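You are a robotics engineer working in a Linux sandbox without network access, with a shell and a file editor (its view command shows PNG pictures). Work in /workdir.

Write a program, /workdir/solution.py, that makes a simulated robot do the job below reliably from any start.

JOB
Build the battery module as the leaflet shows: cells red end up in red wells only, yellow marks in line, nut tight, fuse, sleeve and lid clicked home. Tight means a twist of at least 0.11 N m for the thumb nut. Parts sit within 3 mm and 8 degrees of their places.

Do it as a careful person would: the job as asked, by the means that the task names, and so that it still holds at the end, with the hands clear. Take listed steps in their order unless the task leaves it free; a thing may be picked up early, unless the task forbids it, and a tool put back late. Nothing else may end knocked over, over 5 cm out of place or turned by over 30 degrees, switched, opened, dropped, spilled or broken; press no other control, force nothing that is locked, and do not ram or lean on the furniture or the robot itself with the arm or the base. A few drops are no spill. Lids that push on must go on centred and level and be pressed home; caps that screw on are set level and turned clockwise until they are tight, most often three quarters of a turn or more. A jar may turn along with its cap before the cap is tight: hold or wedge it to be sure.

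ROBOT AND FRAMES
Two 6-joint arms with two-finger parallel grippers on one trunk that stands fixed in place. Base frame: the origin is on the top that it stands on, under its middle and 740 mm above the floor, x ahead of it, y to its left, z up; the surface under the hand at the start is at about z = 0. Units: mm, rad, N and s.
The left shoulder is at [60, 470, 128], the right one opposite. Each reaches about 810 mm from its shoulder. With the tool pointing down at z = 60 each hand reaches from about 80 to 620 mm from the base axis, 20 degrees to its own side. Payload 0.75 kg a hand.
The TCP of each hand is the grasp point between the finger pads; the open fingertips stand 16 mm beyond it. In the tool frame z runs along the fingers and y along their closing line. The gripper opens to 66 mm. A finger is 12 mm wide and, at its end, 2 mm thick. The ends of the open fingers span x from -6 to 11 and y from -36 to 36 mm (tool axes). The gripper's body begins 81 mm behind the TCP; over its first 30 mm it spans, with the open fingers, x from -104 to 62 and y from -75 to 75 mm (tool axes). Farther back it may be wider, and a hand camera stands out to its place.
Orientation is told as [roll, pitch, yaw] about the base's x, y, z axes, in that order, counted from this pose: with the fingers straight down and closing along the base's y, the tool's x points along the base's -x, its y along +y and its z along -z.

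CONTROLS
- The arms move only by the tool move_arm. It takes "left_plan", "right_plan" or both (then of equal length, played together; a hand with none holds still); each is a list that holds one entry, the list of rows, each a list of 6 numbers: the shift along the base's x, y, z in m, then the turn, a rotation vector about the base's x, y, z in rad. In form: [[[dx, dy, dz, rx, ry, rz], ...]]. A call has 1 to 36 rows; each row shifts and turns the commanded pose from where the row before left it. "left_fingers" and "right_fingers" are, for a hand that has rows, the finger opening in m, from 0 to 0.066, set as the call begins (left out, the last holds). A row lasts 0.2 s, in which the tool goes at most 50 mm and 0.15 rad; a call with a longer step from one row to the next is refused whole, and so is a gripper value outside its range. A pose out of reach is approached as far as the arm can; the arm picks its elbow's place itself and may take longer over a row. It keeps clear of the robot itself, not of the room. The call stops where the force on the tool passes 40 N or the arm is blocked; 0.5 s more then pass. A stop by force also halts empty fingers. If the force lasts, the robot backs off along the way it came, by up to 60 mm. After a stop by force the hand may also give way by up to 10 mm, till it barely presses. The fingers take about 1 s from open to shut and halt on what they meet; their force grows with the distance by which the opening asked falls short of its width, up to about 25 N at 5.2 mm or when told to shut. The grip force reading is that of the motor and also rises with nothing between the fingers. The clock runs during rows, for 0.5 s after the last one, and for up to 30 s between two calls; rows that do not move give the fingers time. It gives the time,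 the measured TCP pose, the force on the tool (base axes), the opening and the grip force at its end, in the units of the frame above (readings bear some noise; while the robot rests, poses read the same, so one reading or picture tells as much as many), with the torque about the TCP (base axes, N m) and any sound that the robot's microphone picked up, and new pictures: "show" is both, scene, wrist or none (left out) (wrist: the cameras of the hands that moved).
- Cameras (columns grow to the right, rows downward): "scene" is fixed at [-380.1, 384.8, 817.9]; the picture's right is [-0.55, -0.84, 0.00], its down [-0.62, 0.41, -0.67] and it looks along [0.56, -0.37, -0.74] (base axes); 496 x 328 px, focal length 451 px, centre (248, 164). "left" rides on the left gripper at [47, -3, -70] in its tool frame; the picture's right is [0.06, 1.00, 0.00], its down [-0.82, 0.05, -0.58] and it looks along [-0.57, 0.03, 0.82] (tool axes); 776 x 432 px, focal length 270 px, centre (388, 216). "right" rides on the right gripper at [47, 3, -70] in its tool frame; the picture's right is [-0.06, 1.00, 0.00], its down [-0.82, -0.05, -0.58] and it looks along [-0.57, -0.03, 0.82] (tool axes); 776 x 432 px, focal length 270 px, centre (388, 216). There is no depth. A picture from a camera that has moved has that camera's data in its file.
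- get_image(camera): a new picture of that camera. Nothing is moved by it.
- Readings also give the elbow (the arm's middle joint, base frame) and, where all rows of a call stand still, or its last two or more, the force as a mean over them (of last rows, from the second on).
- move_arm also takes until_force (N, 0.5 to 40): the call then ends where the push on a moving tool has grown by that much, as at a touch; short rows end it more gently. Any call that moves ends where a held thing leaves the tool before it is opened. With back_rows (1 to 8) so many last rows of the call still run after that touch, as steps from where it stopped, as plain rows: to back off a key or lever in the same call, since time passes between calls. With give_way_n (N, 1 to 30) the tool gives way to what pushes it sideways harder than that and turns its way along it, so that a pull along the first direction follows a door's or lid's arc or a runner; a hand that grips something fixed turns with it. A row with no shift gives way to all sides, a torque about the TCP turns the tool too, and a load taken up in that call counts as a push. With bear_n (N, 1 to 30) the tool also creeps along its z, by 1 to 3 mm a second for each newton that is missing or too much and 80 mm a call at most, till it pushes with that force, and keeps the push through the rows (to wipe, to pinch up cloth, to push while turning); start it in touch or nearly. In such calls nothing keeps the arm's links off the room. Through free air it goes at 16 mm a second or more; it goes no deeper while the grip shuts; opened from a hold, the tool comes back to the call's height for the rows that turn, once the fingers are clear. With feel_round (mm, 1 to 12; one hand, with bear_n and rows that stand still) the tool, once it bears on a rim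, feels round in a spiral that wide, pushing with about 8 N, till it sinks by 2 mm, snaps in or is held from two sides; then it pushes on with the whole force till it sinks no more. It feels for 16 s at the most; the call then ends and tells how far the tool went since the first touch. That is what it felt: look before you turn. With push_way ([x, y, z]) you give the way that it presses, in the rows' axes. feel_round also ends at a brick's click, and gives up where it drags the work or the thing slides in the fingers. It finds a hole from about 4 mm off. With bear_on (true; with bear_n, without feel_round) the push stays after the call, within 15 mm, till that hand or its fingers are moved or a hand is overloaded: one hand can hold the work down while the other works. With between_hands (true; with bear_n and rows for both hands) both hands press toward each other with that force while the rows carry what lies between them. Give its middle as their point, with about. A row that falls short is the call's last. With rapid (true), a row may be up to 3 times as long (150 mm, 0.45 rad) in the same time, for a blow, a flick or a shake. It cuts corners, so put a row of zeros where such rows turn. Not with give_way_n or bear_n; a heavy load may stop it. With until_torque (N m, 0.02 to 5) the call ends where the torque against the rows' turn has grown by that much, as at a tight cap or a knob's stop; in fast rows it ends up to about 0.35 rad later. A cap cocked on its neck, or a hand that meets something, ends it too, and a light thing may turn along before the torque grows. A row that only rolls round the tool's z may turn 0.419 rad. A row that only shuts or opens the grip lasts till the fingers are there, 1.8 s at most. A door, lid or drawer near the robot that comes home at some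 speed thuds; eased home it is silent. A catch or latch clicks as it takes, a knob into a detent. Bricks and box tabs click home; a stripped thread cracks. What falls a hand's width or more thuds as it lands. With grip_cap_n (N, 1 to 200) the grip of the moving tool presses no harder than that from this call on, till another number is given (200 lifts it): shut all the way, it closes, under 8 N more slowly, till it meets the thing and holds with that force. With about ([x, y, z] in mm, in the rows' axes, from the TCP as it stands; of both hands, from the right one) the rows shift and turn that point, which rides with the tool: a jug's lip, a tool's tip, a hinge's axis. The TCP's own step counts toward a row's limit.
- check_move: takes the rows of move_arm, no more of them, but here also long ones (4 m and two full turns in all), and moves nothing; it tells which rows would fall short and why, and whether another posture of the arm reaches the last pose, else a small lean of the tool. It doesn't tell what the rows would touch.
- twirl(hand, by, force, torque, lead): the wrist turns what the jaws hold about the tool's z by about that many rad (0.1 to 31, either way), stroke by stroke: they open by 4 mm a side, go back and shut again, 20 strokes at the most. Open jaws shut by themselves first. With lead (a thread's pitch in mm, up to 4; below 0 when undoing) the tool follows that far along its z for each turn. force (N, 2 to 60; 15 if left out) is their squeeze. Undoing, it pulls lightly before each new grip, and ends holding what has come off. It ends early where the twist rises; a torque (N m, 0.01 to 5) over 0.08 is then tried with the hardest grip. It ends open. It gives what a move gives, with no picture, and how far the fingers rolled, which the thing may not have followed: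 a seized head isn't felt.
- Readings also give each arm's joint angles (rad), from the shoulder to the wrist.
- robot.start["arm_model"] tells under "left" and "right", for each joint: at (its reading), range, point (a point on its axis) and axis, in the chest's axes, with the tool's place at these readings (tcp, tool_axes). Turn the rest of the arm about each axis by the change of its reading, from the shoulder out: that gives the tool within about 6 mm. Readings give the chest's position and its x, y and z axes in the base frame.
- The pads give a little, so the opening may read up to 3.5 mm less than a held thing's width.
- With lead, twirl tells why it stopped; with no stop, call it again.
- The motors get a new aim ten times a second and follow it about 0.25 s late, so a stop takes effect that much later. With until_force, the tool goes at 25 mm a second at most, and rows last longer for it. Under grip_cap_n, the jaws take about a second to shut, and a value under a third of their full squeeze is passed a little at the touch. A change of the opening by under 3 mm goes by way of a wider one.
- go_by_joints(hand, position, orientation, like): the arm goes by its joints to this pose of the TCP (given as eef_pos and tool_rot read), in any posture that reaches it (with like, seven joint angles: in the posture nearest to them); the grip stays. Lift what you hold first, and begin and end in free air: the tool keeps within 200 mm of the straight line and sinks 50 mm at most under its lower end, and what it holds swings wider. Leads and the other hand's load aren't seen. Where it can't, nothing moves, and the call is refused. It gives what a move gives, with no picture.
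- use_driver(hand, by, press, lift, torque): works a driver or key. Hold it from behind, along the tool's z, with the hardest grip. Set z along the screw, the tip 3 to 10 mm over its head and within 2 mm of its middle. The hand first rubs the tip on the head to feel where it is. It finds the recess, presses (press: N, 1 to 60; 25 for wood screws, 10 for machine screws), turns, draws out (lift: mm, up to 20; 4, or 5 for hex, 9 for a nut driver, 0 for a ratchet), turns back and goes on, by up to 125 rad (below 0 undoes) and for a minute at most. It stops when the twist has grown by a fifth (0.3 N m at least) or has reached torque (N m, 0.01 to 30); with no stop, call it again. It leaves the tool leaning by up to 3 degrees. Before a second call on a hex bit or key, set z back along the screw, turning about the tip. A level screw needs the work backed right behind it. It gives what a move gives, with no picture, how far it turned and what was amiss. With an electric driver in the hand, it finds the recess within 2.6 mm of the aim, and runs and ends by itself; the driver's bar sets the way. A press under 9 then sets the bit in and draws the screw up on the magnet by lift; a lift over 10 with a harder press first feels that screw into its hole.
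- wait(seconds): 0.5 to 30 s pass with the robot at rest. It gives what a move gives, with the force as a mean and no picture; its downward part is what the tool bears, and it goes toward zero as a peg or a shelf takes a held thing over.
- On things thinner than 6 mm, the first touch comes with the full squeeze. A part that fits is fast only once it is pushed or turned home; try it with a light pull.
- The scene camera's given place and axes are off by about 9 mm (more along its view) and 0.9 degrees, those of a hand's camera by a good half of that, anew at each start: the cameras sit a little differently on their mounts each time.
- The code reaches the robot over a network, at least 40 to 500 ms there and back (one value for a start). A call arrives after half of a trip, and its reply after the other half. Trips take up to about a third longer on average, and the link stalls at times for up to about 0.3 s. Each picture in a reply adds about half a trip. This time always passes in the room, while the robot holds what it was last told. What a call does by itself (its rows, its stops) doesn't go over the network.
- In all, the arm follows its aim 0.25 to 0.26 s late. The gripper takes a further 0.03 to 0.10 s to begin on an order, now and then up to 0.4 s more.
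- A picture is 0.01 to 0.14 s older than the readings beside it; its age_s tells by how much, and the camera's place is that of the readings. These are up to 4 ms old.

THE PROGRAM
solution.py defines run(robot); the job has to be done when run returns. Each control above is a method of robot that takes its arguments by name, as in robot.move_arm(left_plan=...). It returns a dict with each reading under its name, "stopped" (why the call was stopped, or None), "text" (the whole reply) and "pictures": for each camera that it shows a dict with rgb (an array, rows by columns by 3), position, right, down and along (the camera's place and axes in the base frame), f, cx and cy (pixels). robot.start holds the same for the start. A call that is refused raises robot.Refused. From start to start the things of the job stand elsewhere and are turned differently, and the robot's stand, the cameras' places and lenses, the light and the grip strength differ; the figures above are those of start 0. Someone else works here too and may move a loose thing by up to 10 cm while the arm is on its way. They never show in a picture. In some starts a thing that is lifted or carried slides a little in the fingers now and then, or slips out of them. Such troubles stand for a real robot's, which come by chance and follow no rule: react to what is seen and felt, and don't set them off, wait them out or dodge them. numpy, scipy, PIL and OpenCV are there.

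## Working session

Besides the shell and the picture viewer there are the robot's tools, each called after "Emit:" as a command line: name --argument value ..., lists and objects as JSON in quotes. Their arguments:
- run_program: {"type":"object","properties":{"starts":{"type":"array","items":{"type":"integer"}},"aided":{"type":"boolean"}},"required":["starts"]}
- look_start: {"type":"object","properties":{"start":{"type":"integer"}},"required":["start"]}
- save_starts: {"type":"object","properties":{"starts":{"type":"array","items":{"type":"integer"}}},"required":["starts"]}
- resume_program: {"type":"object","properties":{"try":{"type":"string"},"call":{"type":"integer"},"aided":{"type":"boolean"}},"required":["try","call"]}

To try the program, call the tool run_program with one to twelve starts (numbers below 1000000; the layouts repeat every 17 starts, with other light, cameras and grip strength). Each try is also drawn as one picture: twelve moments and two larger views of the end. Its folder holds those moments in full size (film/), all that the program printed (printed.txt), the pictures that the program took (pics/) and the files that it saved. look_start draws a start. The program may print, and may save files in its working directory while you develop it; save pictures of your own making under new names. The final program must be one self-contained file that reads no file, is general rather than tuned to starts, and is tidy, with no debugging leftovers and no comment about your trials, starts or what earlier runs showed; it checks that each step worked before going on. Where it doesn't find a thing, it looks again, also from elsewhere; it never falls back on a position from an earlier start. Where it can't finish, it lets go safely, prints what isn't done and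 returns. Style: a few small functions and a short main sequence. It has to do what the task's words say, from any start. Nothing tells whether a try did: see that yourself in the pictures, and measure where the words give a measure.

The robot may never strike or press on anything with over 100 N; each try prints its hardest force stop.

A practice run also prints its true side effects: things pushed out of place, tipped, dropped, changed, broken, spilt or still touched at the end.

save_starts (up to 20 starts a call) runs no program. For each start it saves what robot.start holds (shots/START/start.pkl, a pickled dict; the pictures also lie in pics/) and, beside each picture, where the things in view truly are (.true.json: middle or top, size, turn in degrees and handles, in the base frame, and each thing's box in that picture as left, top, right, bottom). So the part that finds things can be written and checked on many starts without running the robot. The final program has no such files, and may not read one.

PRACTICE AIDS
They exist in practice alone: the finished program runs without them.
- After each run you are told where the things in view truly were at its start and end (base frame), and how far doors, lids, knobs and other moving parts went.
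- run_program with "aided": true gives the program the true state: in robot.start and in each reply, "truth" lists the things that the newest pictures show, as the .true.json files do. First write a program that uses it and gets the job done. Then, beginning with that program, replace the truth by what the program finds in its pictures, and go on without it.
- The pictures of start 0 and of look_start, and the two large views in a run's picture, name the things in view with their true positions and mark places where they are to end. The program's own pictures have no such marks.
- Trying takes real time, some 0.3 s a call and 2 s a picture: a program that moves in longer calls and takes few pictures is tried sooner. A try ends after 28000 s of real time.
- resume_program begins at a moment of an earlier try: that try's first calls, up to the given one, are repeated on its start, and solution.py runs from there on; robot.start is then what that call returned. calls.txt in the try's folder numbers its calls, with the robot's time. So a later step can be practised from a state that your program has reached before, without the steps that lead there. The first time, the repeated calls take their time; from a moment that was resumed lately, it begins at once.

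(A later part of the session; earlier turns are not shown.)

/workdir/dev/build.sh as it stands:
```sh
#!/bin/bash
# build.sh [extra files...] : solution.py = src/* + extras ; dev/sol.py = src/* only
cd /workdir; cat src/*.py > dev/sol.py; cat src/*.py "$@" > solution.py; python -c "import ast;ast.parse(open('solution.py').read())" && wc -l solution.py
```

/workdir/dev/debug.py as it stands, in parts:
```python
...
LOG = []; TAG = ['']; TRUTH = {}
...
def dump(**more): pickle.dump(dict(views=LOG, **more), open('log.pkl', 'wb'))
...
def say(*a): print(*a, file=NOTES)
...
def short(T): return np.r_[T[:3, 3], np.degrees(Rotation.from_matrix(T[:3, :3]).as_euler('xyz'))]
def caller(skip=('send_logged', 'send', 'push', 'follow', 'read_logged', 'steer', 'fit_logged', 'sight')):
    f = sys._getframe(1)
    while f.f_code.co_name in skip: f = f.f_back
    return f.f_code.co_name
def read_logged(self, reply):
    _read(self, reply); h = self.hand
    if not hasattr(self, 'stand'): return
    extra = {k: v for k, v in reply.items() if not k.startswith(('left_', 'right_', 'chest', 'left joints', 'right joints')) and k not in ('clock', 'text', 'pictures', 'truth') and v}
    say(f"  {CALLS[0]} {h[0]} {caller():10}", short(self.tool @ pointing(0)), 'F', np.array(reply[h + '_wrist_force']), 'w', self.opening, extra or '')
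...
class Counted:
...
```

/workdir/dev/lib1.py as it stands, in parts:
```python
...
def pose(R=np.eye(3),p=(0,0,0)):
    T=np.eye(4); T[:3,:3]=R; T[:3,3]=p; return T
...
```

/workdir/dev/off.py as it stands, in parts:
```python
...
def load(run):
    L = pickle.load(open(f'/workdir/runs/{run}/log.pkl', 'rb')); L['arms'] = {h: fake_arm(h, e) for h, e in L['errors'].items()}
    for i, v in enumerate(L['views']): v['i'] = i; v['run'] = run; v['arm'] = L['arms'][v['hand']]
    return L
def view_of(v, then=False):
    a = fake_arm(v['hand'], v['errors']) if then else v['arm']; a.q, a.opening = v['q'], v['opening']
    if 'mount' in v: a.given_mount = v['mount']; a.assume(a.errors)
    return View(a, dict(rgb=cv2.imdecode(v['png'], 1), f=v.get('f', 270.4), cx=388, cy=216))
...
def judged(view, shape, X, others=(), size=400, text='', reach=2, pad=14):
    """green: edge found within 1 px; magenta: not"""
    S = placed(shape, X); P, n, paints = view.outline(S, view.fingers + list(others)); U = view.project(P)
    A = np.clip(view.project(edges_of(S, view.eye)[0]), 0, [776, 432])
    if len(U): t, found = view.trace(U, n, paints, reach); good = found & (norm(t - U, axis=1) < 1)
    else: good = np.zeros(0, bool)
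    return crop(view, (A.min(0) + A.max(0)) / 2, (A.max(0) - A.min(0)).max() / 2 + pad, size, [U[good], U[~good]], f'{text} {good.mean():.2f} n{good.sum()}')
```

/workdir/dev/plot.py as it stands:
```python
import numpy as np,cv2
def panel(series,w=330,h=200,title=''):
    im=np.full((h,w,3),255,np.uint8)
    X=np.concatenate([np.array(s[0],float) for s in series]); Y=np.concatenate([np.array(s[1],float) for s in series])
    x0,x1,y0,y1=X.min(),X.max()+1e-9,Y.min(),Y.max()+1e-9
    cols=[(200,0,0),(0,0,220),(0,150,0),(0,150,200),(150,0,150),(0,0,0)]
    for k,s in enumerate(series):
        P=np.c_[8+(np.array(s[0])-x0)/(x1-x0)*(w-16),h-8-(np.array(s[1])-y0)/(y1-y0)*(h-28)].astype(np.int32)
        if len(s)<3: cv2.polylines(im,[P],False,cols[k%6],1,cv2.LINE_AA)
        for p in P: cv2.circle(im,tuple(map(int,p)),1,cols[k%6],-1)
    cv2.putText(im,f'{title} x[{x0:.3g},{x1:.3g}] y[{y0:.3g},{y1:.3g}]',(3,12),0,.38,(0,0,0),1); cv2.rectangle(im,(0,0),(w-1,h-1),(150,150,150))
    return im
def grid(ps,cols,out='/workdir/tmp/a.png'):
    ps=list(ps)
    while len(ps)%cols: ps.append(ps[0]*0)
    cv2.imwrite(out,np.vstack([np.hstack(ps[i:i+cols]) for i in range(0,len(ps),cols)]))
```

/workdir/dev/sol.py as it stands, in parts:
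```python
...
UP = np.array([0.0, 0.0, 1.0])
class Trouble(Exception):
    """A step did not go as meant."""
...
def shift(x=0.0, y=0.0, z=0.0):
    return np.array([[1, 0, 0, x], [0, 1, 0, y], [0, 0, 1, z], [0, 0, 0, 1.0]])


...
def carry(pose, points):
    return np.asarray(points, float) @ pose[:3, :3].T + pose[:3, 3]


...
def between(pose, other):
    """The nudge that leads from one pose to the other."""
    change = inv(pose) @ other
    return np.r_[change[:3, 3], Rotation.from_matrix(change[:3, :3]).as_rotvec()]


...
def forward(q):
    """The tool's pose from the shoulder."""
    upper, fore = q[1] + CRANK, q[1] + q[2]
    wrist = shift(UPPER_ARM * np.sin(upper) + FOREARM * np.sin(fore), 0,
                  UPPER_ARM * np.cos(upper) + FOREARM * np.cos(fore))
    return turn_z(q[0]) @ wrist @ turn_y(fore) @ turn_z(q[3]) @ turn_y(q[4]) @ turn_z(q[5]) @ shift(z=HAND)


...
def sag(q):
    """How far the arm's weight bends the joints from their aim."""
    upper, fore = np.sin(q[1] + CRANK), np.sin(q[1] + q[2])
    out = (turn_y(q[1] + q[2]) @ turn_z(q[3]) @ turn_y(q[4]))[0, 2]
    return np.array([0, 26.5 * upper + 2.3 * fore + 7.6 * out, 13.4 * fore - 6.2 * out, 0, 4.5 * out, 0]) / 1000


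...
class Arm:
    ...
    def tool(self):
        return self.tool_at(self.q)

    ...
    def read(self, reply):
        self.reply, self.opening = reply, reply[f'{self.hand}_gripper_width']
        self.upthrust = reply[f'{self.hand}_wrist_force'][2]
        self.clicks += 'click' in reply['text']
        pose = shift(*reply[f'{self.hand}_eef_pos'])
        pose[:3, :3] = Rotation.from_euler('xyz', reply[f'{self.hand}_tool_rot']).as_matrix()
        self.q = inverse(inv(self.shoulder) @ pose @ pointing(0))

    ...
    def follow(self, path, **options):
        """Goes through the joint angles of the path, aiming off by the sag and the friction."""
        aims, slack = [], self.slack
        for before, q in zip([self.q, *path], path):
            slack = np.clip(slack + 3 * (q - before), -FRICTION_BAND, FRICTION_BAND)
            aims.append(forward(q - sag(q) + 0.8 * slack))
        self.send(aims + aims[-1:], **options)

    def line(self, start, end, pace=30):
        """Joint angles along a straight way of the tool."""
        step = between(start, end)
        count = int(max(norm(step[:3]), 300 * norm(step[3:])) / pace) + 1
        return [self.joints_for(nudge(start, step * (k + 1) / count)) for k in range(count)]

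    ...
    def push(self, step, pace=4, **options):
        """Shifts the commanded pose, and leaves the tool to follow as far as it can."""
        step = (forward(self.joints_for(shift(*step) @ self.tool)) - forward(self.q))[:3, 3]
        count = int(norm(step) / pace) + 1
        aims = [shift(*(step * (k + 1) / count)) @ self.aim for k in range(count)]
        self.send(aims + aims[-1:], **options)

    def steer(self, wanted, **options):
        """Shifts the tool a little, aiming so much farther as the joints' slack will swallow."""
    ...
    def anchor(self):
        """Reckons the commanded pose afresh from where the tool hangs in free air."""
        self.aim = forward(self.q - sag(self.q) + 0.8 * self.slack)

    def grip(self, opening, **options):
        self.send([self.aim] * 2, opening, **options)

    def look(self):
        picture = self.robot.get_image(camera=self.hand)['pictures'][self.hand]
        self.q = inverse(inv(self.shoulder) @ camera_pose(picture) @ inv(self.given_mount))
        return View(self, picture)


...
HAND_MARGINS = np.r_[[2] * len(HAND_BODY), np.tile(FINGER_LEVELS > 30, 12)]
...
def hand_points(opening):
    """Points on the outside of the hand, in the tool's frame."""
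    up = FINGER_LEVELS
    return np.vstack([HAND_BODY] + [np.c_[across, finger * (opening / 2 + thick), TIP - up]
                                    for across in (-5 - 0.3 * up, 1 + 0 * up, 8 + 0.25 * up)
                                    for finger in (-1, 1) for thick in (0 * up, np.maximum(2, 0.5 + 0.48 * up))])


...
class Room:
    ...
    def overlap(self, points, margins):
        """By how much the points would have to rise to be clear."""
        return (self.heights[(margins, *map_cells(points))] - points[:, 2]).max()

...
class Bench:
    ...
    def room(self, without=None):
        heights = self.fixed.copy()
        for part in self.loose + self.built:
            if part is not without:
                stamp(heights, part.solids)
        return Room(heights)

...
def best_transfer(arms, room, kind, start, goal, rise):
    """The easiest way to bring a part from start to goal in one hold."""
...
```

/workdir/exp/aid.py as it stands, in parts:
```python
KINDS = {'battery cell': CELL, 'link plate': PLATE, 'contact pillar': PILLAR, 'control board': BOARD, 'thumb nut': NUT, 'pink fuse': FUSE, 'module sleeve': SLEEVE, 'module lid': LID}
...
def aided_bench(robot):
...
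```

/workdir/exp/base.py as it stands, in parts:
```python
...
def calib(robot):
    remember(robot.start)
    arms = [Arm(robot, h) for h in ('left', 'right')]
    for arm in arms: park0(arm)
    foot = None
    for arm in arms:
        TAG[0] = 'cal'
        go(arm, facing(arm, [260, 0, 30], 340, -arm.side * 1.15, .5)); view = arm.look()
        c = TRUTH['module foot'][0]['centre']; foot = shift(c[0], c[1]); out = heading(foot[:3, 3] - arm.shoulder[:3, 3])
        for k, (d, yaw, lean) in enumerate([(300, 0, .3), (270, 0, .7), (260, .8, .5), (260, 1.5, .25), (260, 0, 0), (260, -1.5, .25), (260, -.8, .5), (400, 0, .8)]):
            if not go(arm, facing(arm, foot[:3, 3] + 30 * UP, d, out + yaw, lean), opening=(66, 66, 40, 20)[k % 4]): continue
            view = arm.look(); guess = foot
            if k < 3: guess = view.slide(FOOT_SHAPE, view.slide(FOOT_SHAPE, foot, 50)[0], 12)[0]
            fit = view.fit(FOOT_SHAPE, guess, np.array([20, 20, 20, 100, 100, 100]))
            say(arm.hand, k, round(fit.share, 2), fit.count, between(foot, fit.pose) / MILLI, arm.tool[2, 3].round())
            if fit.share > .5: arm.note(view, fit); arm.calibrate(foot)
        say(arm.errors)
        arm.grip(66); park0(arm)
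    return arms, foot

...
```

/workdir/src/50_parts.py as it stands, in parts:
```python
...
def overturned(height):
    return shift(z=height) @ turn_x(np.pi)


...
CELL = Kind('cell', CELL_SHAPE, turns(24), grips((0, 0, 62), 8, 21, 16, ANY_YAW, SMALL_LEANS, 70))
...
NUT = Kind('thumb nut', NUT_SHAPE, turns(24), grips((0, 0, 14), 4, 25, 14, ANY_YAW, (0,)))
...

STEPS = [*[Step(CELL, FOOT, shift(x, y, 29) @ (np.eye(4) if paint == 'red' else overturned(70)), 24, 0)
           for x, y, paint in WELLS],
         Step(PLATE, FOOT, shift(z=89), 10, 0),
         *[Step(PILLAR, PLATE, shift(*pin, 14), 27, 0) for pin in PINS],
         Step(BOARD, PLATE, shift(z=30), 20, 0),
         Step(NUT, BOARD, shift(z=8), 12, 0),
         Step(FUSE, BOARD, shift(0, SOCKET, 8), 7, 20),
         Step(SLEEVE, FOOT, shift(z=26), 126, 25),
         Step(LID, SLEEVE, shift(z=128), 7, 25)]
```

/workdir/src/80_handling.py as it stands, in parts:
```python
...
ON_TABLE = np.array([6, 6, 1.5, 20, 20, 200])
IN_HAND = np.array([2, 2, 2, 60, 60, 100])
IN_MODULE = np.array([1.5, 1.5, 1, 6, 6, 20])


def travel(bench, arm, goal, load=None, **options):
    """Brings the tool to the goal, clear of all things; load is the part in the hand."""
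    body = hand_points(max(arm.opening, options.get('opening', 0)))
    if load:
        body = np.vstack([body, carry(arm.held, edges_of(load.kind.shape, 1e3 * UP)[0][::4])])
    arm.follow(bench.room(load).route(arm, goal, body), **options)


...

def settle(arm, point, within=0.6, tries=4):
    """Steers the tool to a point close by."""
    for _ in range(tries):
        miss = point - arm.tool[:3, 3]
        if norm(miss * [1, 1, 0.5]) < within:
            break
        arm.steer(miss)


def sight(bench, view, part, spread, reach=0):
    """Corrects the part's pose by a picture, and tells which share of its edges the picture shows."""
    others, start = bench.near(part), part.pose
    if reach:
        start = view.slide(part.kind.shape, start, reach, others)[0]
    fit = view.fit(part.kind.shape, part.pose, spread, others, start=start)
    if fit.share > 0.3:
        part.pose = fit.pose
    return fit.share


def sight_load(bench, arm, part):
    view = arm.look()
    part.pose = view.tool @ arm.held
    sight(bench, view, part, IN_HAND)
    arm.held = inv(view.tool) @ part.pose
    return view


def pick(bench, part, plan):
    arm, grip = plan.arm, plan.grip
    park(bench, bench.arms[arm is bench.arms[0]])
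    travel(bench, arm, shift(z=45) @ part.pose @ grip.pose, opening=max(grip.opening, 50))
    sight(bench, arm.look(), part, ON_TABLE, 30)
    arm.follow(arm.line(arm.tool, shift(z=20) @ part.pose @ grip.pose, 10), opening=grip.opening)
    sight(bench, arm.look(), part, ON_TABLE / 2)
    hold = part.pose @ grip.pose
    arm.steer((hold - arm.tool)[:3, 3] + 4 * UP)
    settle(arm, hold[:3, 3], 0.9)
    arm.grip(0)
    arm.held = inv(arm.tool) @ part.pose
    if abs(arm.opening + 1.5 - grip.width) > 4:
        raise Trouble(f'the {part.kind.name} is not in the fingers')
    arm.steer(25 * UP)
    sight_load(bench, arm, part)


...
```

Emit:
run_program --starts '[0]' --aided true

```text
start 0: the program ran to its end; ended at 176 s after 145 calls; force stops 0; side effects: none; picture: runs/015_start0/film.png
truly, at the start (base frame, mm): battery cell middle [82.0, 242.0, 35.0], turned -32.0 degrees; battery cell middle [245.0, 208.0, 43.0], turned -58.0 degrees; battery cell middle [263.0, 278.0, 43.0], turned -58.0 degrees; battery cell middle [272.0, 166.0, 43.0], turned -58.0 degrees; battery cell middle [316.0, 193.0, 43.0], turned -58.0 degrees; battery cell middle [105.0, 27.0, 35.0], turned -120.0 degrees; battery cell middle [289.0, 236.0, 43.0], turned -58.0 degrees; link plate middle [76.0, -181.0, 25.0], turned 12.0 degrees; contact pillar middle [181.0, -215.0, 8.0], turned 57.0 degrees; contact pillar middle [343.0, 54.0, 8.0], turned 147.0 degrees; control board middle [304.0, -422.0, 8.0], turned -164.0 degrees; pink fuse middle [443.0, -184.0, 12.0], turned -112.0 degrees; module sleeve middle [329.0, -214.0, 68.0], turned -82.0 degrees; module lid middle [388.0, -405.0, 8.0], turned 49.0 degrees; module foot middle [231.0, -50.0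, 31.0], turned -90.0 degrees; cell board middle [281.0, 201.0, 11.0], turned -58.0 degrees
truly, at the end (base frame, mm): battery cell middle [82.0, 242.0, 35.0], turned -32.0 degrees; battery cell middle [245.0, 208.0, 43.0], turned -58.0 degrees; battery cell middle [263.0, 278.0, 43.0], turned -58.0 degrees; battery cell middle [272.0, 166.0, 43.0], turned -58.0 degrees; battery cell middle [316.0, 193.0, 43.0], turned -58.0 degrees; battery cell middle [105.0, 27.0, 35.0], turned -120.0 degrees; battery cell middle [289.0, 236.0, 43.0], turned -58.0 degrees; link plate middle [76.0, -181.0, 25.0], turned 12.0 degrees; contact pillar middle [181.0, -215.0, 8.0], turned 57.0 degrees; contact pillar middle [343.0, 54.0, 8.0], turned 147.0 degrees; control board middle [304.0, -422.0, 8.0], turned -164.0 degrees; pink fuse middle [443.0, -184.0, 12.0], turned -112.0 degrees; module sleeve middle [329.0, -214.0, 68.0], turned -82.0 degrees; module lid middle [388.0, -405.0, 8.0], turned 49.0 degrees; parts board middle [210.0, -345.0, 8.0], turned -90.0 degrees; cell board middle [281.0, 201.0, 11.0], turned -58.0 degrees
left 2.5 1 [-3.4 -2.9 -3.1 -3.  -2.8 -2.2 -3.  -2.6 -2.4 -2.5 -2.4 -2.  -3. ] [  0.4  -0.5 -27.2] [2.4 2.9]
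left 2.5 0 [-2.3 -1.8 -2.3 -2.5 -2.1 -2.2 -2.7 -3.4 -2.3 -2.2 -2.6 -2.7 -1.7] [ -0.2   0.2 -23.7] [2.3 2.4]
left 1.4 1 [-1.2 -1.4 -1.4 -0.5 -0.7 -2.1 -0.7 -2.3 -0.9 -1.6 -1.8 -0.4 -1.5] [ -0.3   0.2 -12.7] [1.8 1.9]
left 0.4 1 [-0.2 -0.1 -0.9 -0.1 -0.1 -0.2 -1.  -0.1 -0.1 -1.4 -0.1 -0.1 -0.2] [ 0.   0.3 -3.5] [1.9 3. ]
left 3.6 1 [-3.2 -3.5 -2.1 -3.1 -4.2 -2.9 -4.3 -3.2 -3.4] [ -0.6   0.7 -33.2] [3.5 3.4]
right 2.5 1 [-2.8 -2.2 -2.5 -2.3 -2.3 -2.5 -2.6 -2.1 -2.  -1.7 -3.1 -2.7 -2.3] [ -0.4  -0.5 -23.9] [2.3 2.3]
right 2.5 0 [-3.4 -1.6 -3.3 -2.3 -1.8 -2.7 -3.6 -2.2 -2.3 -1.6 -2.7 -2.7 -1.4] [ -0.1  -0.2 -24.3] [2.1 2.5]
right 1.4 1 [-1.4 -1.  -1.5 -1.4 -1.2 -2.3 -0.7 -1.7 -1.5 -1.4 -1.3 -1.7 -0.8] [ -0.2   0.  -13.8] [2.7 1.6]
right 0.4 1 [-0.3 -0.1 -1.4 -0.1 -0.1 -0.1 -1.4 -0.1  0.  -0.1 -1.2 -0.1  0. ] [ 0.7 -0.9 -3.8] [2.4 3.9]
right 3.6 1 [-4.7 -3.3 -3.  -4.  -2.9 -4.6 -2.8 -4.1 -3. ] [ -1.   -0.6 -36. ] [3.  1.9]
```

```bash
cd /workdir/dev; cat > s7.py <<'E'
from off import *
R=pickle.load(open('../runs/015_start0/R.pkl','rb'))
def jac(q):
    T=forward(q); J=[]
    for e in np.eye(6):
        d=between(T,forward(q+1e-4*e))/1e-4; J.append(np.r_[T[:3,:3]@d[:3]/1000,T[:3,:3]@d[3:]])
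    return np.array(J)
np.set_printoptions(precision=2)
for r in R[:10]+R[42:56]+R[66:72]:
    h,d,z,q,qa,F,M,Fm=r
    print(h[0],d,jac(q)@np.r_[F,M],((qa+sag(q)-q)*1000).round(1),F,Fm)
E
python s7.py
```

```text
l 2.5 [ 0.28 -0.78 -1.97  0.22 -0.84 -0.  ] [-2.4 -3.8  7.9  6.3 -2.2 -1.1] [3.7, -3.0, 4.9] None
l 2.5 [ 0.01 -0.63 -1.89  0.03 -0.86 -0.09] [-2.5 -4.8  6.   5.6 -0.  -1.4] [3.0, -3.8, 4.5] None
l 2.5 [-0.03 -0.46 -2.14  0.01 -1.11 -0.01] [-1.  -7.2  7.4  4.4 -2.  -0.2] [4.0, -4.8, 4.7] None
l 2.5 [-0.06 -0.22 -2.44  0.02 -1.52  0.04] [-1.7 -8.2  6.5  5.2 -2.1 -0.8] [5.2, -6.1, 4.6] None
l 2.5 [ 0.05  0.3  -2.36  0.04 -1.75 -0.06] [-2.2 -9.5  6.3  6.1 -2.7 -1.2] [6.1, -7.1, 3.7] None
l 2.5 [-0.08 -0.34 -2.61  0.01 -1.53 -0.05] [-2.  -9.8  5.6  6.1 -1.7 -1.1] [5.1, -6.5, 5.0] None
l 2.5 [ 0.05 -0.24 -2.65  0.02 -1.66 -0.08] [ -2.  -10.2   7.1   6.1  -2.8  -1.1] [5.6, -6.6, 4.7] None
l 2.5 [ 0.12 -0.06 -2.5   0.1  -1.63  0.02] [ -2.9 -11.9   7.5   6.   -1.4  -2.1] [6.0, -6.3, 4.2] None
l 2.5 [ 0.42 -0.46 -2.86  0.28 -1.64  0.03] [ -2.1 -12.2   7.4   6.   -1.1  -1.4] [6.7, -5.7, 5.3] None
l 2.5 [ 0.3  -0.09 -2.81  0.18 -1.81  0.01] [ -1.7 -13.4   9.2   6.   -1.6  -1.1] [7.0, -6.7, 4.6] None
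l 0.4 [-0.48 -0.17 -1.57 -0.32 -0.85 -0.04] [-2.4 -5.8  8.9  7.  -3.5 -3.1] [2.0, -4.7, 2.0] None
l 0.4 [-0.04 -0.7  -2.15 -0.03 -0.94 -0.02] [-2.2 -4.6  8.2  6.2 -2.  -2.7] [3.3, -4.1, 3.6] None
l 0.4 [-0.05 -0.01 -1.44 -0.03 -0.9  -0.  ] [-2.8 -5.2  9.9  7.6 -4.4 -3.5] [3.1, -3.8, 1.4] None
l 0.4 [ 0.12 -0.69 -2.05  0.09 -0.88 -0.05] [-2.2 -4.7  7.7  6.2 -1.3 -2.7] [3.4, -3.6, 3.5] None
l 0.4 [ 0.04 -0.36 -1.77  0.02 -0.92 -0.02] [-2.4 -4.4  8.3  6.1 -2.3 -2.9] [3.3, -3.7, 2.4] None
l 0.4 [-0.07 -0.28 -1.51 -0.1  -0.77  0.01] [-2.1 -4.1  9.   6.2 -3.3 -2.7] [2.7, -3.4, 2.1] None
l 0.4 [ 0.03 -0.62 -1.81 -0.01 -0.77 -0.04] [-2.1 -4.1  9.6  6.2 -3.9 -2.7] [2.8, -3.3, 3.1] None
l 0.4 [-0.02 -0.76 -2.06  0.03 -0.86  0.01] [-2.5 -3.4  6.7  6.1 -1.8 -3.1] [3.1, -3.6, 3.6] None
l 0.4 [ 0.01 -0.23 -1.58 -0.04 -0.88 -0.04] [-2.3 -3.1  7.4  6.2 -2.8 -2.9] [3.0, -3.6, 1.9] None
l 0.4 [ 0.1  -0.4  -1.6   0.06 -0.71 -0.02] [-3.1 -3.4  8.8  7.6 -5.1 -3.9] [3.0, -3.1, 2.6] None
l 0.4 [-0.2  -0.81 -2.24 -0.16 -0.96 -0.03] [-3.1 -3.3  5.3  7.  -2.5 -3.8] [2.9, -4.4, 3.8] None
l 0.4 [-0.03 -0.48 -1.3  -0.01 -0.53 -0.04] [-3.5 -2.7  5.7  7.6 -2.7 -4.3] [1.8, -2.4, 2.3] None
l 0.4 [-0.12 -0.47 -1.1  -0.05 -0.38  0.01] [-3.1 -3.1  7.1  7.  -4.5 -3.8] [1.3, -2.0, 2.2] None
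l 0.4 [-0.12 -0.46 -1.74 -0.07 -0.8  -0.06] [-3.5 -2.6  7.2  7.5 -1.6 -4.2] [2.6, -3.8, 2.7] None
r 2.5 [-0.13 -0.35 -2.59 -0.07 -1.31 -0.05] [  1.4 -15.2   1.4  -1.4   6.5  10.1] [4.8, 5.2, 4.8] None
r 2.5 [ 0.02 -0.03 -2.42  0.04 -1.36 -0.05] [  0.4 -12.1  -2.5   0.4   9.4   9.2] [4.7, 5.9, 4.0] None
r 2.5 [ 0.2  -0.39 -2.71  0.16 -1.36 -0.05] [  0.5 -13.3  -0.4   0.4   8.5   9.3] [4.0, 6.1, 4.9] None
r 2.5 [-0.03 -0.1  -2.23 -0.03 -1.24 -0.07] [  0.3 -13.9   0.2   0.6   6.6   9.1] [4.4, 5.1, 3.6] None
r 2.5 [-0.03 -0.06 -2.14  0.03 -1.2  -0.03] [ -0.5 -12.3  -0.7   0.4   7.8   8.4] [4.2, 5.1, 3.4] None
r 2.5 [-0.06 -0.27 -2.63 -0.02 -1.38 -0.07] [ -0.  -12.   -0.3   0.4   7.1   8.8] [4.9, 5.6, 4.4] None
```

```bash
cd /workdir && python - <<'E'
s=open('src/80_handling.py').read()
a=s.index("def settle"); b=s.index("def sight(")
s=s[:a]+'''def glide(arm, point, pace=3.0, steering=0.75, force=TOUCH):
    """Goes down to the point, keeping above it, till the tool is there or is borne; gives the height that is left."""
    for _ in range(80):
        miss = point - arm.tool[:3, 3]
        if miss[2] > -0.7 or arm.upthrust > force:
            break
        step = np.r_[steering * np.clip(miss[:2], -4, 4), max(miss[2], -pace)]
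        arm.steer(step) if steering else arm.push(step)
    return arm.tool[2, 3] - point[2]


'''+s[b:]
s=s.replace("IN_MODULE = np.array([1.5, 1.5, 1, 6, 6, 20])","IN_MODULE = np.array([1.5, 1.5, 1, 6, 6, 20])\nTOUCH = 7.5\nSEARCH = [(0, 0, 0)] * 2 + [(radius * np.cos(2.4 * k), radius * np.sin(2.4 * k), 0)\n                            for k, radius in enumerate(np.linspace(0.5, 1.5, 12))]")
a=s.index("    arm.follow(arm.line(arm.tool, shift(z=20)")
s=s[:a]+'''    arm.follow(arm.line(arm.tool, shift(z=22) @ part.pose @ grip.pose, 10), opening=grip.opening)
    sight(bench, arm.look(), part, ON_TABLE / 2)
    glide(arm, (part.pose @ grip.pose)[:3, 3], 8)
    arm.grip(0)
    arm.held = inv(arm.tool) @ part.pose
    if abs(arm.opening + 1.5 - grip.width) > 4:
        raise Trouble(f'the {part.kind.name} is not in the fingers')
    arm.steer(25 * UP)
    sight_load(bench, arm, part)


def take_aim(bench, arm, part, host, place):
    """Looks at the held part and its place; gives the tool's point at which the part's lower end is there."""
    sight(bench, sight_load(bench, arm, part), host, IN_MODULE)
    lower_end = [0, 0, 70 * (place[2, 2] < 0), 1]
    return arm.tool[:3, 3] + (host.pose @ place - part.pose)[:3] @ lower_end


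def insert(bench, arm, part, step, place, stop):
    host, level = bench.host(step), step.entry
    travel(bench, arm, shift(z=level + 26) @ host.pose @ place @ inv(arm.held), part)
    take_aim(bench, arm, part, host, place)
    for offset in SEARCH:
        arm.follow(arm.line(arm.tool, shift(z=level + 15) @ host.pose @ place @ inv(arm.held), 5))
        seat = take_aim(bench, arm, part, host, place)
        glide(arm, seat + offset + (level + 5) * UP, 4)
        seat = take_aim(bench, arm, part, host, place)
        left = glide(arm, seat + offset + (level - 4) * UP, 2.5)
        say('   mouth', offset, 'miss', arm.tool[:3, 3] - seat - level * UP)
        if left < 2:
            glide(arm, seat + stop * UP, 4, 0, TOUCH + 4)
        level = arm.tool[2, 3] - seat[2]
        if level < max(stop, 0) + 3:
            return seat
        say('   blocked', level, arm.tool[:3, 3] - take_aim(bench, arm, part, host, place))
    raise Trouble(f'the {part.kind.name} does not go in')
'''
open('src/80_handling.py','w').write(s)
s=open('src/50_parts.py').read()
s=s.replace("shift(x, y, 29) @ (np.eye(4) if paint == 'red' else overturned(70)), 24, 0","shift(x, y, 25) @ (np.eye(4) if paint == 'red' else overturned(70)), 28, 0").replace("shift(z=89)","shift(z=85)").replace("shift(z=26), 126","shift(z=26), 122")
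open('src/50_parts.py','w').write(s)
s=open('exp/base.py').read()
s=s.replace("foot = shift(c[0], c[1]);","foot = shift(c[0] + 4, c[1]);")
open('exp/base.py','w').write(s)
s=open('dev/debug.py').read()
s=s.replace("'pictures', 'truth')","'pictures', 'truth', 'arm_model', 'stops so far')").replace("'fit_logged', 'sight')","'fit_logged', 'sight', 'sight_load')")
open('dev/debug.py','w').write(s)
E
cat > exp/e4.py <<'E'
def run(robot):
    robot = Counted(robot)
    try:
        bench = aided_bench(robot)
        for n, step in enumerate(STEPS):
            TAG[0] = f'{n}'; say('== step', n, step.kind.name); host = bench.host(step); t = time.time()
            cands = [p for p in bench.loose if p.kind is step.kind and p.pose[2, 2] * step.place[2, 2] > 0]
            part = min(cands, key=lambda p: norm((p.pose - host.pose)[:2, 3]))
            plan = best_transfer(bench.arms, bench.room(part), step.kind, part.pose, host.pose @ step.place, step.entry + 26)
            say('plan', plan.cost, time.time() - t)
            if plan.arm is None: break
            arm = plan.arm; place = inv(host.pose) @ plan.goal
            for attempt in range(3):
                before = part.pose
                pick(bench, part, plan)
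                if arm.opening > plan.grip.width - 3: break
                say('slipped'); part.pose = before
                try: arm.grip(50)
                except Trouble: arm.grip(50)
            drop = max(0, bench.room(part).overlap(carry(plan.goal @ inv(arm.held), hand_points(plan.grip.width + 6)), HAND_MARGINS)) * (step.kind is CELL)
            stop = drop or {'thumb nut': 10, 'fuse': 2, 'sleeve': 2, 'lid': 2}.get(step.kind.name, -4)
            seat = insert(bench, arm, part, step, place, stop)
            say('seated', arm.tool[:3, 3] - seat, 'drop', drop)
            if step.kind is NUT:
                glide(arm, seat, 2, 0); arm.look()
                for k in range(4):
                    r = robot.twirl(hand=arm.hand, by=12, force=15, torque=.15, lead=1); arm.read(r); say(r['text'][:200], r['text'][-300:]); arm.look()
                arm.anchor()
            if step.force:
                glide(arm, seat - 9 * UP, 2, 0, 25); arm.look()
            while arm.upthrust > 5: arm.push(2 * UP)
            arm.grip(plan.grip.width + 6); arm.steer(25 * UP); arm.push(25 * UP, 15, opening=66)
            bench.loose.remove(part); bench.built.append(part); part.pose = host.pose @ place
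            sight(bench, arm.look(), part, np.array([1, 1, 4, 20, 20, 50]))
            say('truth', [(t['name'], t['centre'], t['yaw'], t['tilt'], t['foot_top_z']) for t in LOG[-1]['truth'] if KINDS.get(t['name']) is step.kind and norm(np.array(t['centre'][:2]) - part.pose[:2, 3]) < 12])
    except Exception: traceback.print_exc(file=sys.stdout)
    dump(errors={a.hand: a.errors for a in bench.arms}, truth=TRUTH)
E
dev/build.sh dev/debug.py exp/base.py exp/aid.py exp/e4.py
```

```text
1032 solution.py
```

Emit:
run_program --starts '[0,13]' --aided true

```text
start 0: the program ran to its end; ended at 283 s after 211 calls; force stops 0; side effects: mod cell is still touched; picture: runs/016_start0/film.png
truly, at the start (base frame, mm): battery cell middle [82.0, 242.0, 35.0], turned -32.0 degrees; battery cell middle [245.0, 208.0, 43.0], turned -58.0 degrees; battery cell middle [263.0, 278.0, 43.0], turned -58.0 degrees; battery cell middle [272.0, 166.0, 43.0], turned -58.0 degrees; battery cell middle [316.0, 193.0, 43.0], turned -58.0 degrees; battery cell middle [105.0, 27.0, 35.0], turned -120.0 degrees; battery cell middle [289.0, 236.0, 43.0], turned -58.0 degrees; link plate middle [76.0, -181.0, 25.0], turned 12.0 degrees; contact pillar middle [181.0, -215.0, 8.0], turned 57.0 degrees; contact pillar middle [343.0, 54.0, 8.0], turned 147.0 degrees; control board middle [304.0, -422.0, 8.0], turned -164.0 degrees; pink fuse middle [443.0, -184.0, 12.0], turned -112.0 degrees; module sleeve middle [329.0, -214.0, 68.0], turned -82.0 degrees; module lid middle [388.0, -405.0, 8.0], turned 49.0 degrees; module foot middle [231.0, -50.0, 31.0], turned -90.0 degrees; cell board middle [281.0, 201.0, 11.0], turned -58.0 degrees
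truly, at the end (base frame, mm): battery cell middle [82.0, 242.0, 35.0], turned -32.0 degrees; battery cell middle [245.0, 208.0, 43.0], turned -58.0 degrees; battery cell middle [263.0, 278.0, 43.0], turned -58.0 degrees; battery cell middle [272.0, 166.0, 43.0], turned -58.0 degrees; battery cell middle [316.0, 193.0, 43.0], turned -58.0 degrees; battery cell middle [235.0, -49.0, 60.0], turned -107.0 degrees; battery cell middle [289.0, 236.0, 43.0], turned -58.0 degrees; link plate middle [76.0, -181.0, 25.0], turned 12.0 degrees; contact pillar middle [181.0, -215.0, 8.0], turned 57.0 degrees; contact pillar middle [343.0, 54.0, 8.0], turned 147.0 degrees; control board middle [304.0, -422.0, 8.0], turned -164.0 degrees; pink fuse middle [443.0, -184.0, 12.0], turned -112.0 degrees; module sleeve middle [329.0, -214.0, 68.0], turned -82.0 degrees; module lid middle [388.0, -405.0, 8.0], turned 49.0 degrees; module foot middle [231.0, -50.0, 31.0], turned -90.0 degrees; cell board middle [281.0, 201.0, 11.0], turned -58.0 degrees
Traceback (most recent call last):
  File "solution.py", line 1017, in run
    seat = insert(bench, arm, part, step, place, stop)
  File "solution.py", line 875, in insert
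    raise Trouble(f'the {part.kind.name} does not go in')
<run_path>.Trouble: the cell does not go in

start 13: the program ran to its end; ended at 250 s after 235 calls; force stops 0; side effects: mod cell is still touched; picture: runs/016_start13/film.png
truly, at the start (base frame, mm): battery cell middle [163.0, 184.0, 35.0], turned -26.0 degrees; battery cell middle [255.0, 244.0, 43.0], turned -91.0 degrees; battery cell middle [308.0, 293.0, 43.0], turned -91.0 degrees; battery cell middle [255.0, 194.0, 43.0], turned -91.0 degrees; battery cell middle [307.0, 194.0, 43.0], turned -91.0 degrees; battery cell middle [181.0, 83.0, 35.0], turned 172.0 degrees; battery cell middle [307.0, 243.0, 43.0], turned -91.0 degrees; link plate middle [374.0, 47.0, 25.0], turned -163.0 degrees; control board middle [112.0, -37.0, 8.0], turned 156.0 degrees; thumb nut middle [145.0, -151.0, 10.0], turned 55.0 degrees; pink fuse middle [244.0, -167.0, 12.0], turned -170.0 degrees; module sleeve middle [343.0, -171.0, 68.0], turned -108.0 degrees; module lid middle [445.0, -338.0, 8.0], turned -12.0 degrees; module foot middle [231.0, 0.0, 31.0], turned -90.0 degrees; cell board middle [281.0, 219.0, 11.0], turned -91.0 degrees; leaflet middle [556.0, 60.0, 133.0], turned -85.0 degrees
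truly, at the end (base frame, mm): battery cell middle [163.0, 184.0, 35.0], turned -26.0 degrees; battery cell middle [255.0, 244.0, 43.0], turned -91.0 degrees; battery cell middle [308.0, 293.0, 43.0], turned -91.0 degrees; battery cell middle [255.0, 194.0, 43.0], turned -91.0 degrees; battery cell middle [234.0, 2.0, 61.0], turned 167.0 degrees; battery cell middle [307.0, 243.0, 43.0], turned -91.0 degrees; link plate middle [374.0, 47.0, 25.0], turned -163.0 degrees; contact pillar middle [460.0, -213.0, 8.0], turned -75.0 degrees; control board middle [112.0, -37.0, 8.0], turned 156.0 degrees; pink fuse middle [244.0, -167.0, 12.0], turned -170.0 degrees; module sleeve middle [343.0, -171.0, 68.0], turned -108.0 degrees; module lid middle [445.0, -338.0, 8.0], turned -12.0 degrees; module foot middle [231.0, 0.0, 31.0], turned -89.0 degrees; cell board middle [281.0, 219.0, 11.0], turned -91.0 degrees; parts board middle [210.0, -295.0, 8.0], turned -90.0 degrees; leaflet middle [556.0, 60.0, 133.0], turned -85.0 degrees
Traceback (most recent call last):
  File "solution.py", line 1017, in run
    seat = insert(bench, arm, part, step, place, stop)
  File "solution.py", line 875, in insert
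    raise Trouble(f'the {part.kind.name} does not go in')
<run_path>.Trouble: the cell does not go in
```

```bash
cd /workdir; for s in 0 13; do grep -A62 "== step 0" runs/016_start$s/notes.txt | grep -v "fit FOOT" | tail -n +12| cut -c1-130 | head -36; grep -E "mouth|blocked" runs/016_start$s/notes.txt | cut -c1-200 | sed 's/(np.*)//' | head -12; done
```

```text
  62 r pick       [103.   24.6  90.3  -1.1   0.4  42.8] F [-0.1 -3.2 -5.1] w 19.6 
    v25 fit CELL 0.30 n29 [102.1  22.8  24.   -1.5  -1.2 -32.9] d [ 0.2 -1.8 -0.4 -7.7 -1.8  0. ]
  64 r travel     [235.8 -49.8 141.9   0.3  -0.7  61. ] F [1.  1.5 3.2] w 19.6 
    v26 fit CELL 0.21 n20 [234.6 -49.9  76.5   0.1  -0.1 -14.7] d [ 0.2 -2.   0.4 -5.6 -3.   0. ]
  66 r insert     [236.2 -50.7 133.8   0.4  -0.9  61. ] F [1.8 5.7 2.4] w 19.6 
    v27 fit CELL 0.19 n18 [234.9 -50.2  68.1   0.3  -0.  -14.7] d [ 0.1 -1.8  0.  -4.7 -0.   0. ]
  68 r glide      [235.9 -51.2 132.5   0.4  -1.2  61.1] F [3.6 8.7 5.5] w 19.6 
  69 r glide      [235.5 -51.9 132.3   0.3  -1.8  61.1] F [5.3 5.4 9.4] w 19.6 
    v28 fit CELL 0.19 n17 [235.1 -50.7  66.1   1.1  -0.4 -14.6] d [ 0.2 -1.7  0.  -3.2 -2.5 -0. ]
   mouth (0, 0, 0) miss [ 0.6  1.6 13.8]
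    v29 fit CELL 0.20 n19 [235.  -50.7  66.    1.1  -0.4 -14.6] d [ 0.2 -1.7  0.  -3.7 -1.5  0. ]
   blocked 41.83132781224974 [ 0.6  1.6 41.9]
  72 r insert     [234.5 -51.9 145.1   0.5  -0.8  61. ] F [-4.9 -8.  -4. ] w 19.6 
    v30 fit CELL 0.19 n18 [233.2 -50.8  78.7   0.6   0.  -14.7] d [ 0.1 -1.4  0.   0.9 -2.   0.1]
  74 r glide      [235.9 -51.3 144.2   0.7  -1.1  61. ] F [0.5 2.7 2.7] w 19.6 
  75 r glide      [235.3 -52.1 139.2   0.7  -1.1  61. ] F [2.  1.6 2.3] w 19.6 
  76 r glide      [234.9 -51.4 137.4   0.9  -1.3  61. ] F [1.3 0.8 3.2] w 19.6 
  77 r glide      [234.8 -51.3 136.6   0.8  -1.3  61.1] F [ 0.9 -0.5  2.5] w 19.6 
    v31 fit CELL 0.22 n20 [233.6 -49.7  70.6   1.    0.1 -14.6] d [ 0.3 -1.7  0.2 -1.2 -4.5 -0. ]
  79 r glide      [234.  -52.6 132.8   0.7  -1.   61.2] F [1.2 3.6 2.5] w 19.6 
  80 r glide      [235.  -52.7 130.2   0.7  -1.2  61.2] F [-0.6  0.4  2.9] w 19.6 
  81 r glide      [235.1 -53.  126.9   0.9  -1.3  61.1] F [1.3 0.2 3.8] w 19.6 
   mouth (0, 0, 0) miss [ 0.2 -0.6 -5. ]
  82 r glide      [235.3 -52.  123.    0.8  -1.2  61.2] F [0.9 0.1 3.9] w 19.6 
  83 r glide      [235.  -52.1 118.8   0.8  -1.3  61.2] F [1.2 1.  3.5] w 19.6 
  84 r glide      [235.  -52.5 115.    0.8  -1.3  61.2] F [0.7 0.9 3. ] w 19.6 
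  85 r glide      [234.8 -52.2 110.6   0.8  -1.2  61.1] F [0.8 0.7 2.2] w 19.6 
  86 r glide      [235.1 -51.7 107.3   0.8  -1.3  61.2] F [ 0.3 -0.2  3.8] w 19.6 
  87 r glide      [235.1 -51.2 104.6   0.9  -1.5  61.1] F [1.6 2.9 7.2] w 19.6 
  88 r glide      [235.8 -50.7 104.5   0.9  -1.9  61.3] F [ 1.6  2.9 13. ] w 19.6 
    v32 fit CELL 0.15 n13 [236.1 -48.3  38.    1.7  -0.7 -14.5] d [  1.5  -1.   -0.    0.2 -17.3   0. ]
   blocked 14.461871083327125 [ 1.5  2.3 14.7]
  90 r insert     [234.8 -51.4 116.2   0.2  -0.6  61.2] F [-3.8 -9.7 -3.3] w 19.6 
    v33 fit CELL 0.22 n18 [233.3 -51.5  50.1  -0.4   0.  -14.5] d [ 0.  -1.9  0.2 -8.3  2.3 -0. ]
  92 r glide      [235.7 -51.  113.7   0.2  -0.8  61.1] F [0.8 2.2 2.4] w 19.6 
  93 r glide      [235.1 -51.9 108.7   0.2  -0.8  61.2] F [2.5 1.4 2.1] w 19.6 
   mouth (0, 0, 0) miss [ 0.6  1.6 13.8]
   blocked 41.83132781224974 [ 0.6  1.6 41.9]
   mouth (0, 0, 0) miss [ 0.2 -0.6 -5. ]
   blocked 14.461871083327125 [ 1.5  2.3 14.7]
   mouth  miss [ 1.4  1.  -0. ]
   blocked 14.424437167804555 [ 1.9  1.9 14.1]
   mouth  miss [ 0.4  0.7 -0.3]
   blocked 14.084647357188416 [ 1.5  3.1 14.1]
   mouth  miss [1.3 0.3 0.5]
   blocked 14.574657487646448 [ 1.4  1.1 14.4]
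   mouth  miss [ 1.2  1.1 -0.6]
   blocked 13.925090376101792 [ 2.1  3.2 14. ]
  66 l pick       [180.1  84.9  94.3  -0.1   1.5 -73.3] F [-1.3 -0.7 -6. ] w 19.7 
    v27 fit CELL 0.31 n29 [ 179.1   87.    25.2   -2.2    2.8 -103.2] d [ -0.3  -1.    0.  -23.9  25.2  -0. ]
  68 l travel     [234.1   3.2 148.7   0.6  -2.  -75.2] F [-4.5 12.  -4. ] w 19.7 
    v28 fit CELL 0.26 n25 [ 234.5    1.    79.8    0.    -0.1 -105. ] d [ 0.  -0.1  0.1 -2.8 -2.1 -0. ]
  70 l insert     [234.2   2.8 139.4   0.6  -2.1 -75.2] F [ 1.  -0.6  3. ] w 19.7 
    v29 fit CELL 0.19 n18 [ 235.     1.    70.1    0.1   -0.1 -105. ] d [-0.   0.  -0.  -1.7 -0.9  0. ]
  72 l glide      [233.6   1.3 135.2   0.5  -2.1 -75. ] F [0.8 0.3 2.5] w 19.7 
  73 l glide      [233.4   2.3 131.2   0.5  -2.  -75.1] F [ 0.5 -2.   3.2] w 19.7 
  74 l glide      [234.2   2.4 127.9   0.5  -2.1 -75.1] F [ 0.1 -1.8  2.8] w 19.7 
    v30 fit CELL 0.21 n20 [ 234.6    0.5   58.9    0.1   -0.  -104.9] d [-0.2  0.1  0.3 -1.  -0.1  0. ]
  76 l glide      [234.3   2.3 127.6   0.5  -2.2 -75.1] F [ 2.6 -6.5 10.2] w 19.7 
   mouth (0, 0, 0) miss [ 0.8 -0.2  5.1]
    v31 fit CELL 0.21 n20 [ 234.8    0.3   58.7    0.2    0.  -104.9] d [-0.3  0.   0.3 -1.   2.6 -0. ]
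   blocked 33.12137006537789 [ 0.7 -0.2 33.2]
  78 l insert     [233.8   3.6 138.1   0.4  -1.5 -75.1] F [-3.   5.8 -3.9] w 19.7 
    v32 fit CELL 0.15 n14 [ 234.1    2.3   69.    -0.1    0.4 -104.9] d [-0.2  0.1  0.2  0.8  0.3 -0. ]
  80 l glide      [235.3   1.7 136.4   0.5  -2.2 -75.2] F [ 1.7 -5.7  1.6] w 19.7 
  81 l glide      [235.4   2.2 132.6   0.4  -2.2 -75.1] F [ 2.7 -4.7  2.1] w 19.7 
    v33 fit CELL 0.18 n17 [ 235.7    0.3   63.5    0.2   -0.  -104.9] d [-0.3  0.2  0.1  0.2  2.6  0. ]
  83 l glide      [234.4   2.5 129.8   0.4  -2.1 -75.1] F [ 2.3 -5.   2.2] w 19.7 
  84 l glide      [233.5   1.7 128.1   0.4  -2.3 -75.1] F [ 1.5 -4.4  2.5] w 19.7 
  85 l glide      [233.5   1.6 127.7   0.4  -2.4 -75.1] F [ 2.4 -9.3  7.2] w 19.7 
  86 l glide      [233.6   1.8 127.7   0.4  -2.6 -75.2] F [ 3.  -8.   8.7] w 19.7 
   mouth (0, 0, 0) miss [-0.1 -0.6  0.3]
    v34 fit CELL 0.18 n17 [ 234.5   -0.6   58.9    0.3   -0.4 -105. ] d [-0.5  0.1  0.4 -0.1  2.8  0. ]
   blocked 33.45466583723815 [-0.4 -1.  33.5]
  88 l insert     [233.4   3.1 142.6   0.4  -1.9 -75.3] F [-4.9 11.8 -4. ] w 19.7 
    v35 fit CELL 0.20 n19 [ 233.6    1.4   73.6   -0.2    0.  -105.1] d [-0.2  0.1  0.2 -2.4 -1.  -0.1]
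  90 l glide      [236.4   2.2 139.8   0.4  -2.3 -75.3] F [-1.1  1.3  1.3] w 19.7 
  91 l glide      [234.6   1.9 136.2   0.4  -2.2 -75.3] F [-0.2  3.1  1. ] w 19.7 
  92 l glide      [234.1   1.8 132.9   0.4  -2.2 -75.2] F [ 0.9 -0.9  2.6] w 19.7 
    v36 fit CELL 0.20 n19 [ 234.7   -0.    64.3    0.2   -0.2 -105. ] d [-0.3 -0.   0.6  1.1 -0.3 -0. ]
  94 l glide      [234.3   2.1 129.4   0.4  -2.2 -75.2] F [-0.9 -1.7  2. ] w 19.7 
  95 l glide      [234.8   1.9 127.9   0.4  -2.4 -75.1] F [-0.9 -1.   4. ] w 19.7 
  96 l glide      [234.9   1.8 127.8   0.4  -2.4 -75.1] F [ 1.1 -5.6  9.5] w 19.7 
   mouth (np.float64(0.5), np.float64(0.0), 0) miss [ 0.8 -0.6  0.2]
   mouth (0, 0, 0) miss [ 0.8 -0.2  5.1]
   blocked 33.12137006537789 [ 0.7 -0.2 33.2]
   mouth (0, 0, 0) miss [-0.1 -0.6  0.3]
   blocked 33.45466583723815 [-0.4 -1.  33.5]
   mouth  miss [ 0.8 -0.6  0.2]
   blocked 33.637948026293444 [ 1.  -0.9 33.7]
   mouth  miss [ 0.3  1.2 -4.4]
   blocked 5.964426092460485 [ 1.2 -4.6  6.1]
   mouth  miss [ 0.4 -1.6 -0.8]
   blocked 5.207244231735501 [ 0.5 -1.6  5.9]
   mouth  miss [ 0.5 -0.4  0.8]
   blocked 6.033011087331644 [ 0.8 -2.3  6.3]
```

```bash
cd /workdir && for s in 0 13; do grep -A12 "== step 0" runs/016_start$s/notes.txt | cut -c1-130; done; cd dev; cat > show.py <<'E'
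"""show.py run kind view... : logged fits with judged edge points"""
from off import *
L=load(sys.argv[1]); V=L['views']; P=[]; name=sys.argv[2]
for i in map(int,sys.argv[3:]):
    v=V[i]; view=view_of(v,True)
    g,X,sh=[f for f in v['fits'] if f[0]==name][-1][1:4]
    P.append(judged(view,getattr(sol,name+'_SHAPE'),X,text=i,size=330))
grid(P,min(4,len(P)))
E
python show.py 016_start0 CELL 23 24 25 28
```

```text
== step 0 cell
plan 0.2349337259552078 0.11975336074829102
  53 l travel     [300.4 450.5 250.7  -0.  -16.8  -0.4] F [ 6.2 -2.1  3.9] w 66.1 
  54 r travel     [101.7  27.4 112.7   0.2  -0.1  45.9] F [ -1.6 -13.3  -1.8] w 49.6 
    v23 fit CELL 0.75 n62 [103.6  26.1   0.3   0.4  -0.4 -32.7] d [ -0.7  -1.5   0.3   7.4  -6.9 -46.6]
  56 r pick       [103.2  28.   92.7  -0.1  -0.7  43.1] F [-0.1  0.   3.6] w 36.7 
    v24 fit CELL 0.80 n78 [103.5  25.9   0.6   0.5  -0.2 -32.7] d [-0.  -0.2  0.3  0.6  2.9  0. ]
  58 r glide      [103.3  25.6  83.8  -0.3  -0.5  43.1] F [0.  3.4 2.8] w 36.7 
  59 r glide      [103.5  24.8  74.5   0.1  -0.8  43.1] F [0.8 1.6 3.3] w 36.7 
  60 r glide      [103.2  24.6  67.1   0.1  -0.9  43.1] F [0.  1.2 3.8] w 36.7 
  61 r grip       [102.8  24.7  66.4   0.2  -0.8  43.1] F [ 0.1 -1.3  3.4] w 19.9 
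  62 r pick       [103.   24.6  90.3  -1.1   0.4  42.8] F [-0.1 -3.2 -5.1] w 19.6 
    v25 fit CELL 0.30 n29 [102.1  22.8  24.   -1.5  -1.2 -32.9] d [ 0.2 -1.8 -0.4 -7.7 -1.8  0. ]
== step 0 cell
plan 0.0917433983842226 0.1078193187713623
  57 r travel     [ 301.2 -449.8  247.3   -0.1  -17.1    0.3] F [4.8 0.4 3.1] w 65.9 
  58 l travel     [179.8  83.2 113.9  -0.1   0.2 -68.2] F [-3.  8. -2.] w 50.0 
    v25 fit CELL 0.72 n58 [ 180.    83.5    0.5    0.1   -0.3 -102.9] d [ -0.3  -1.    0.5   1.2  -4.8 -85.2]
  60 l pick       [179.9  82.8  92.7  -0.1  -0.2 -73. ] F [-0.1 -1.5  4.5] w 37.0 
    v26 fit CELL 0.87 n79 [ 180.3   83.9    0.9    0.2   -0.2 -102.9] d [-0.5  0.2  0.5  1.6  0.8  0.4]
  62 l glide      [179.8  83.7  85.1  -0.1  -0.2 -73.1] F [ 0.  -0.5  2.8] w 37.0 
  63 l glide      [180.   83.5  76.9  -0.1  -0.2 -73.1] F [-0.4 -1.1  3.3] w 37.0 
  64 l glide      [179.5  84.6  70.7  -0.1  -0.2 -73.1] F [-0.3 -0.5  3.7] w 37.0 
  65 l grip       [179.6  84.6  70.2  -0.1  -0.3 -73.1] F [-0.9 -1.9  4.9] w 19.7 
  66 l pick       [180.1  84.9  94.3  -0.1   1.5 -73.3] F [-1.3 -0.7 -6. ] w 19.7 
    v27 fit CELL 0.31 n29 [ 179.1   87.    25.2   -2.2    2.8 -103.2] d [ -0.3  -1.    0.  -23.9  25.2  -0. ]
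```

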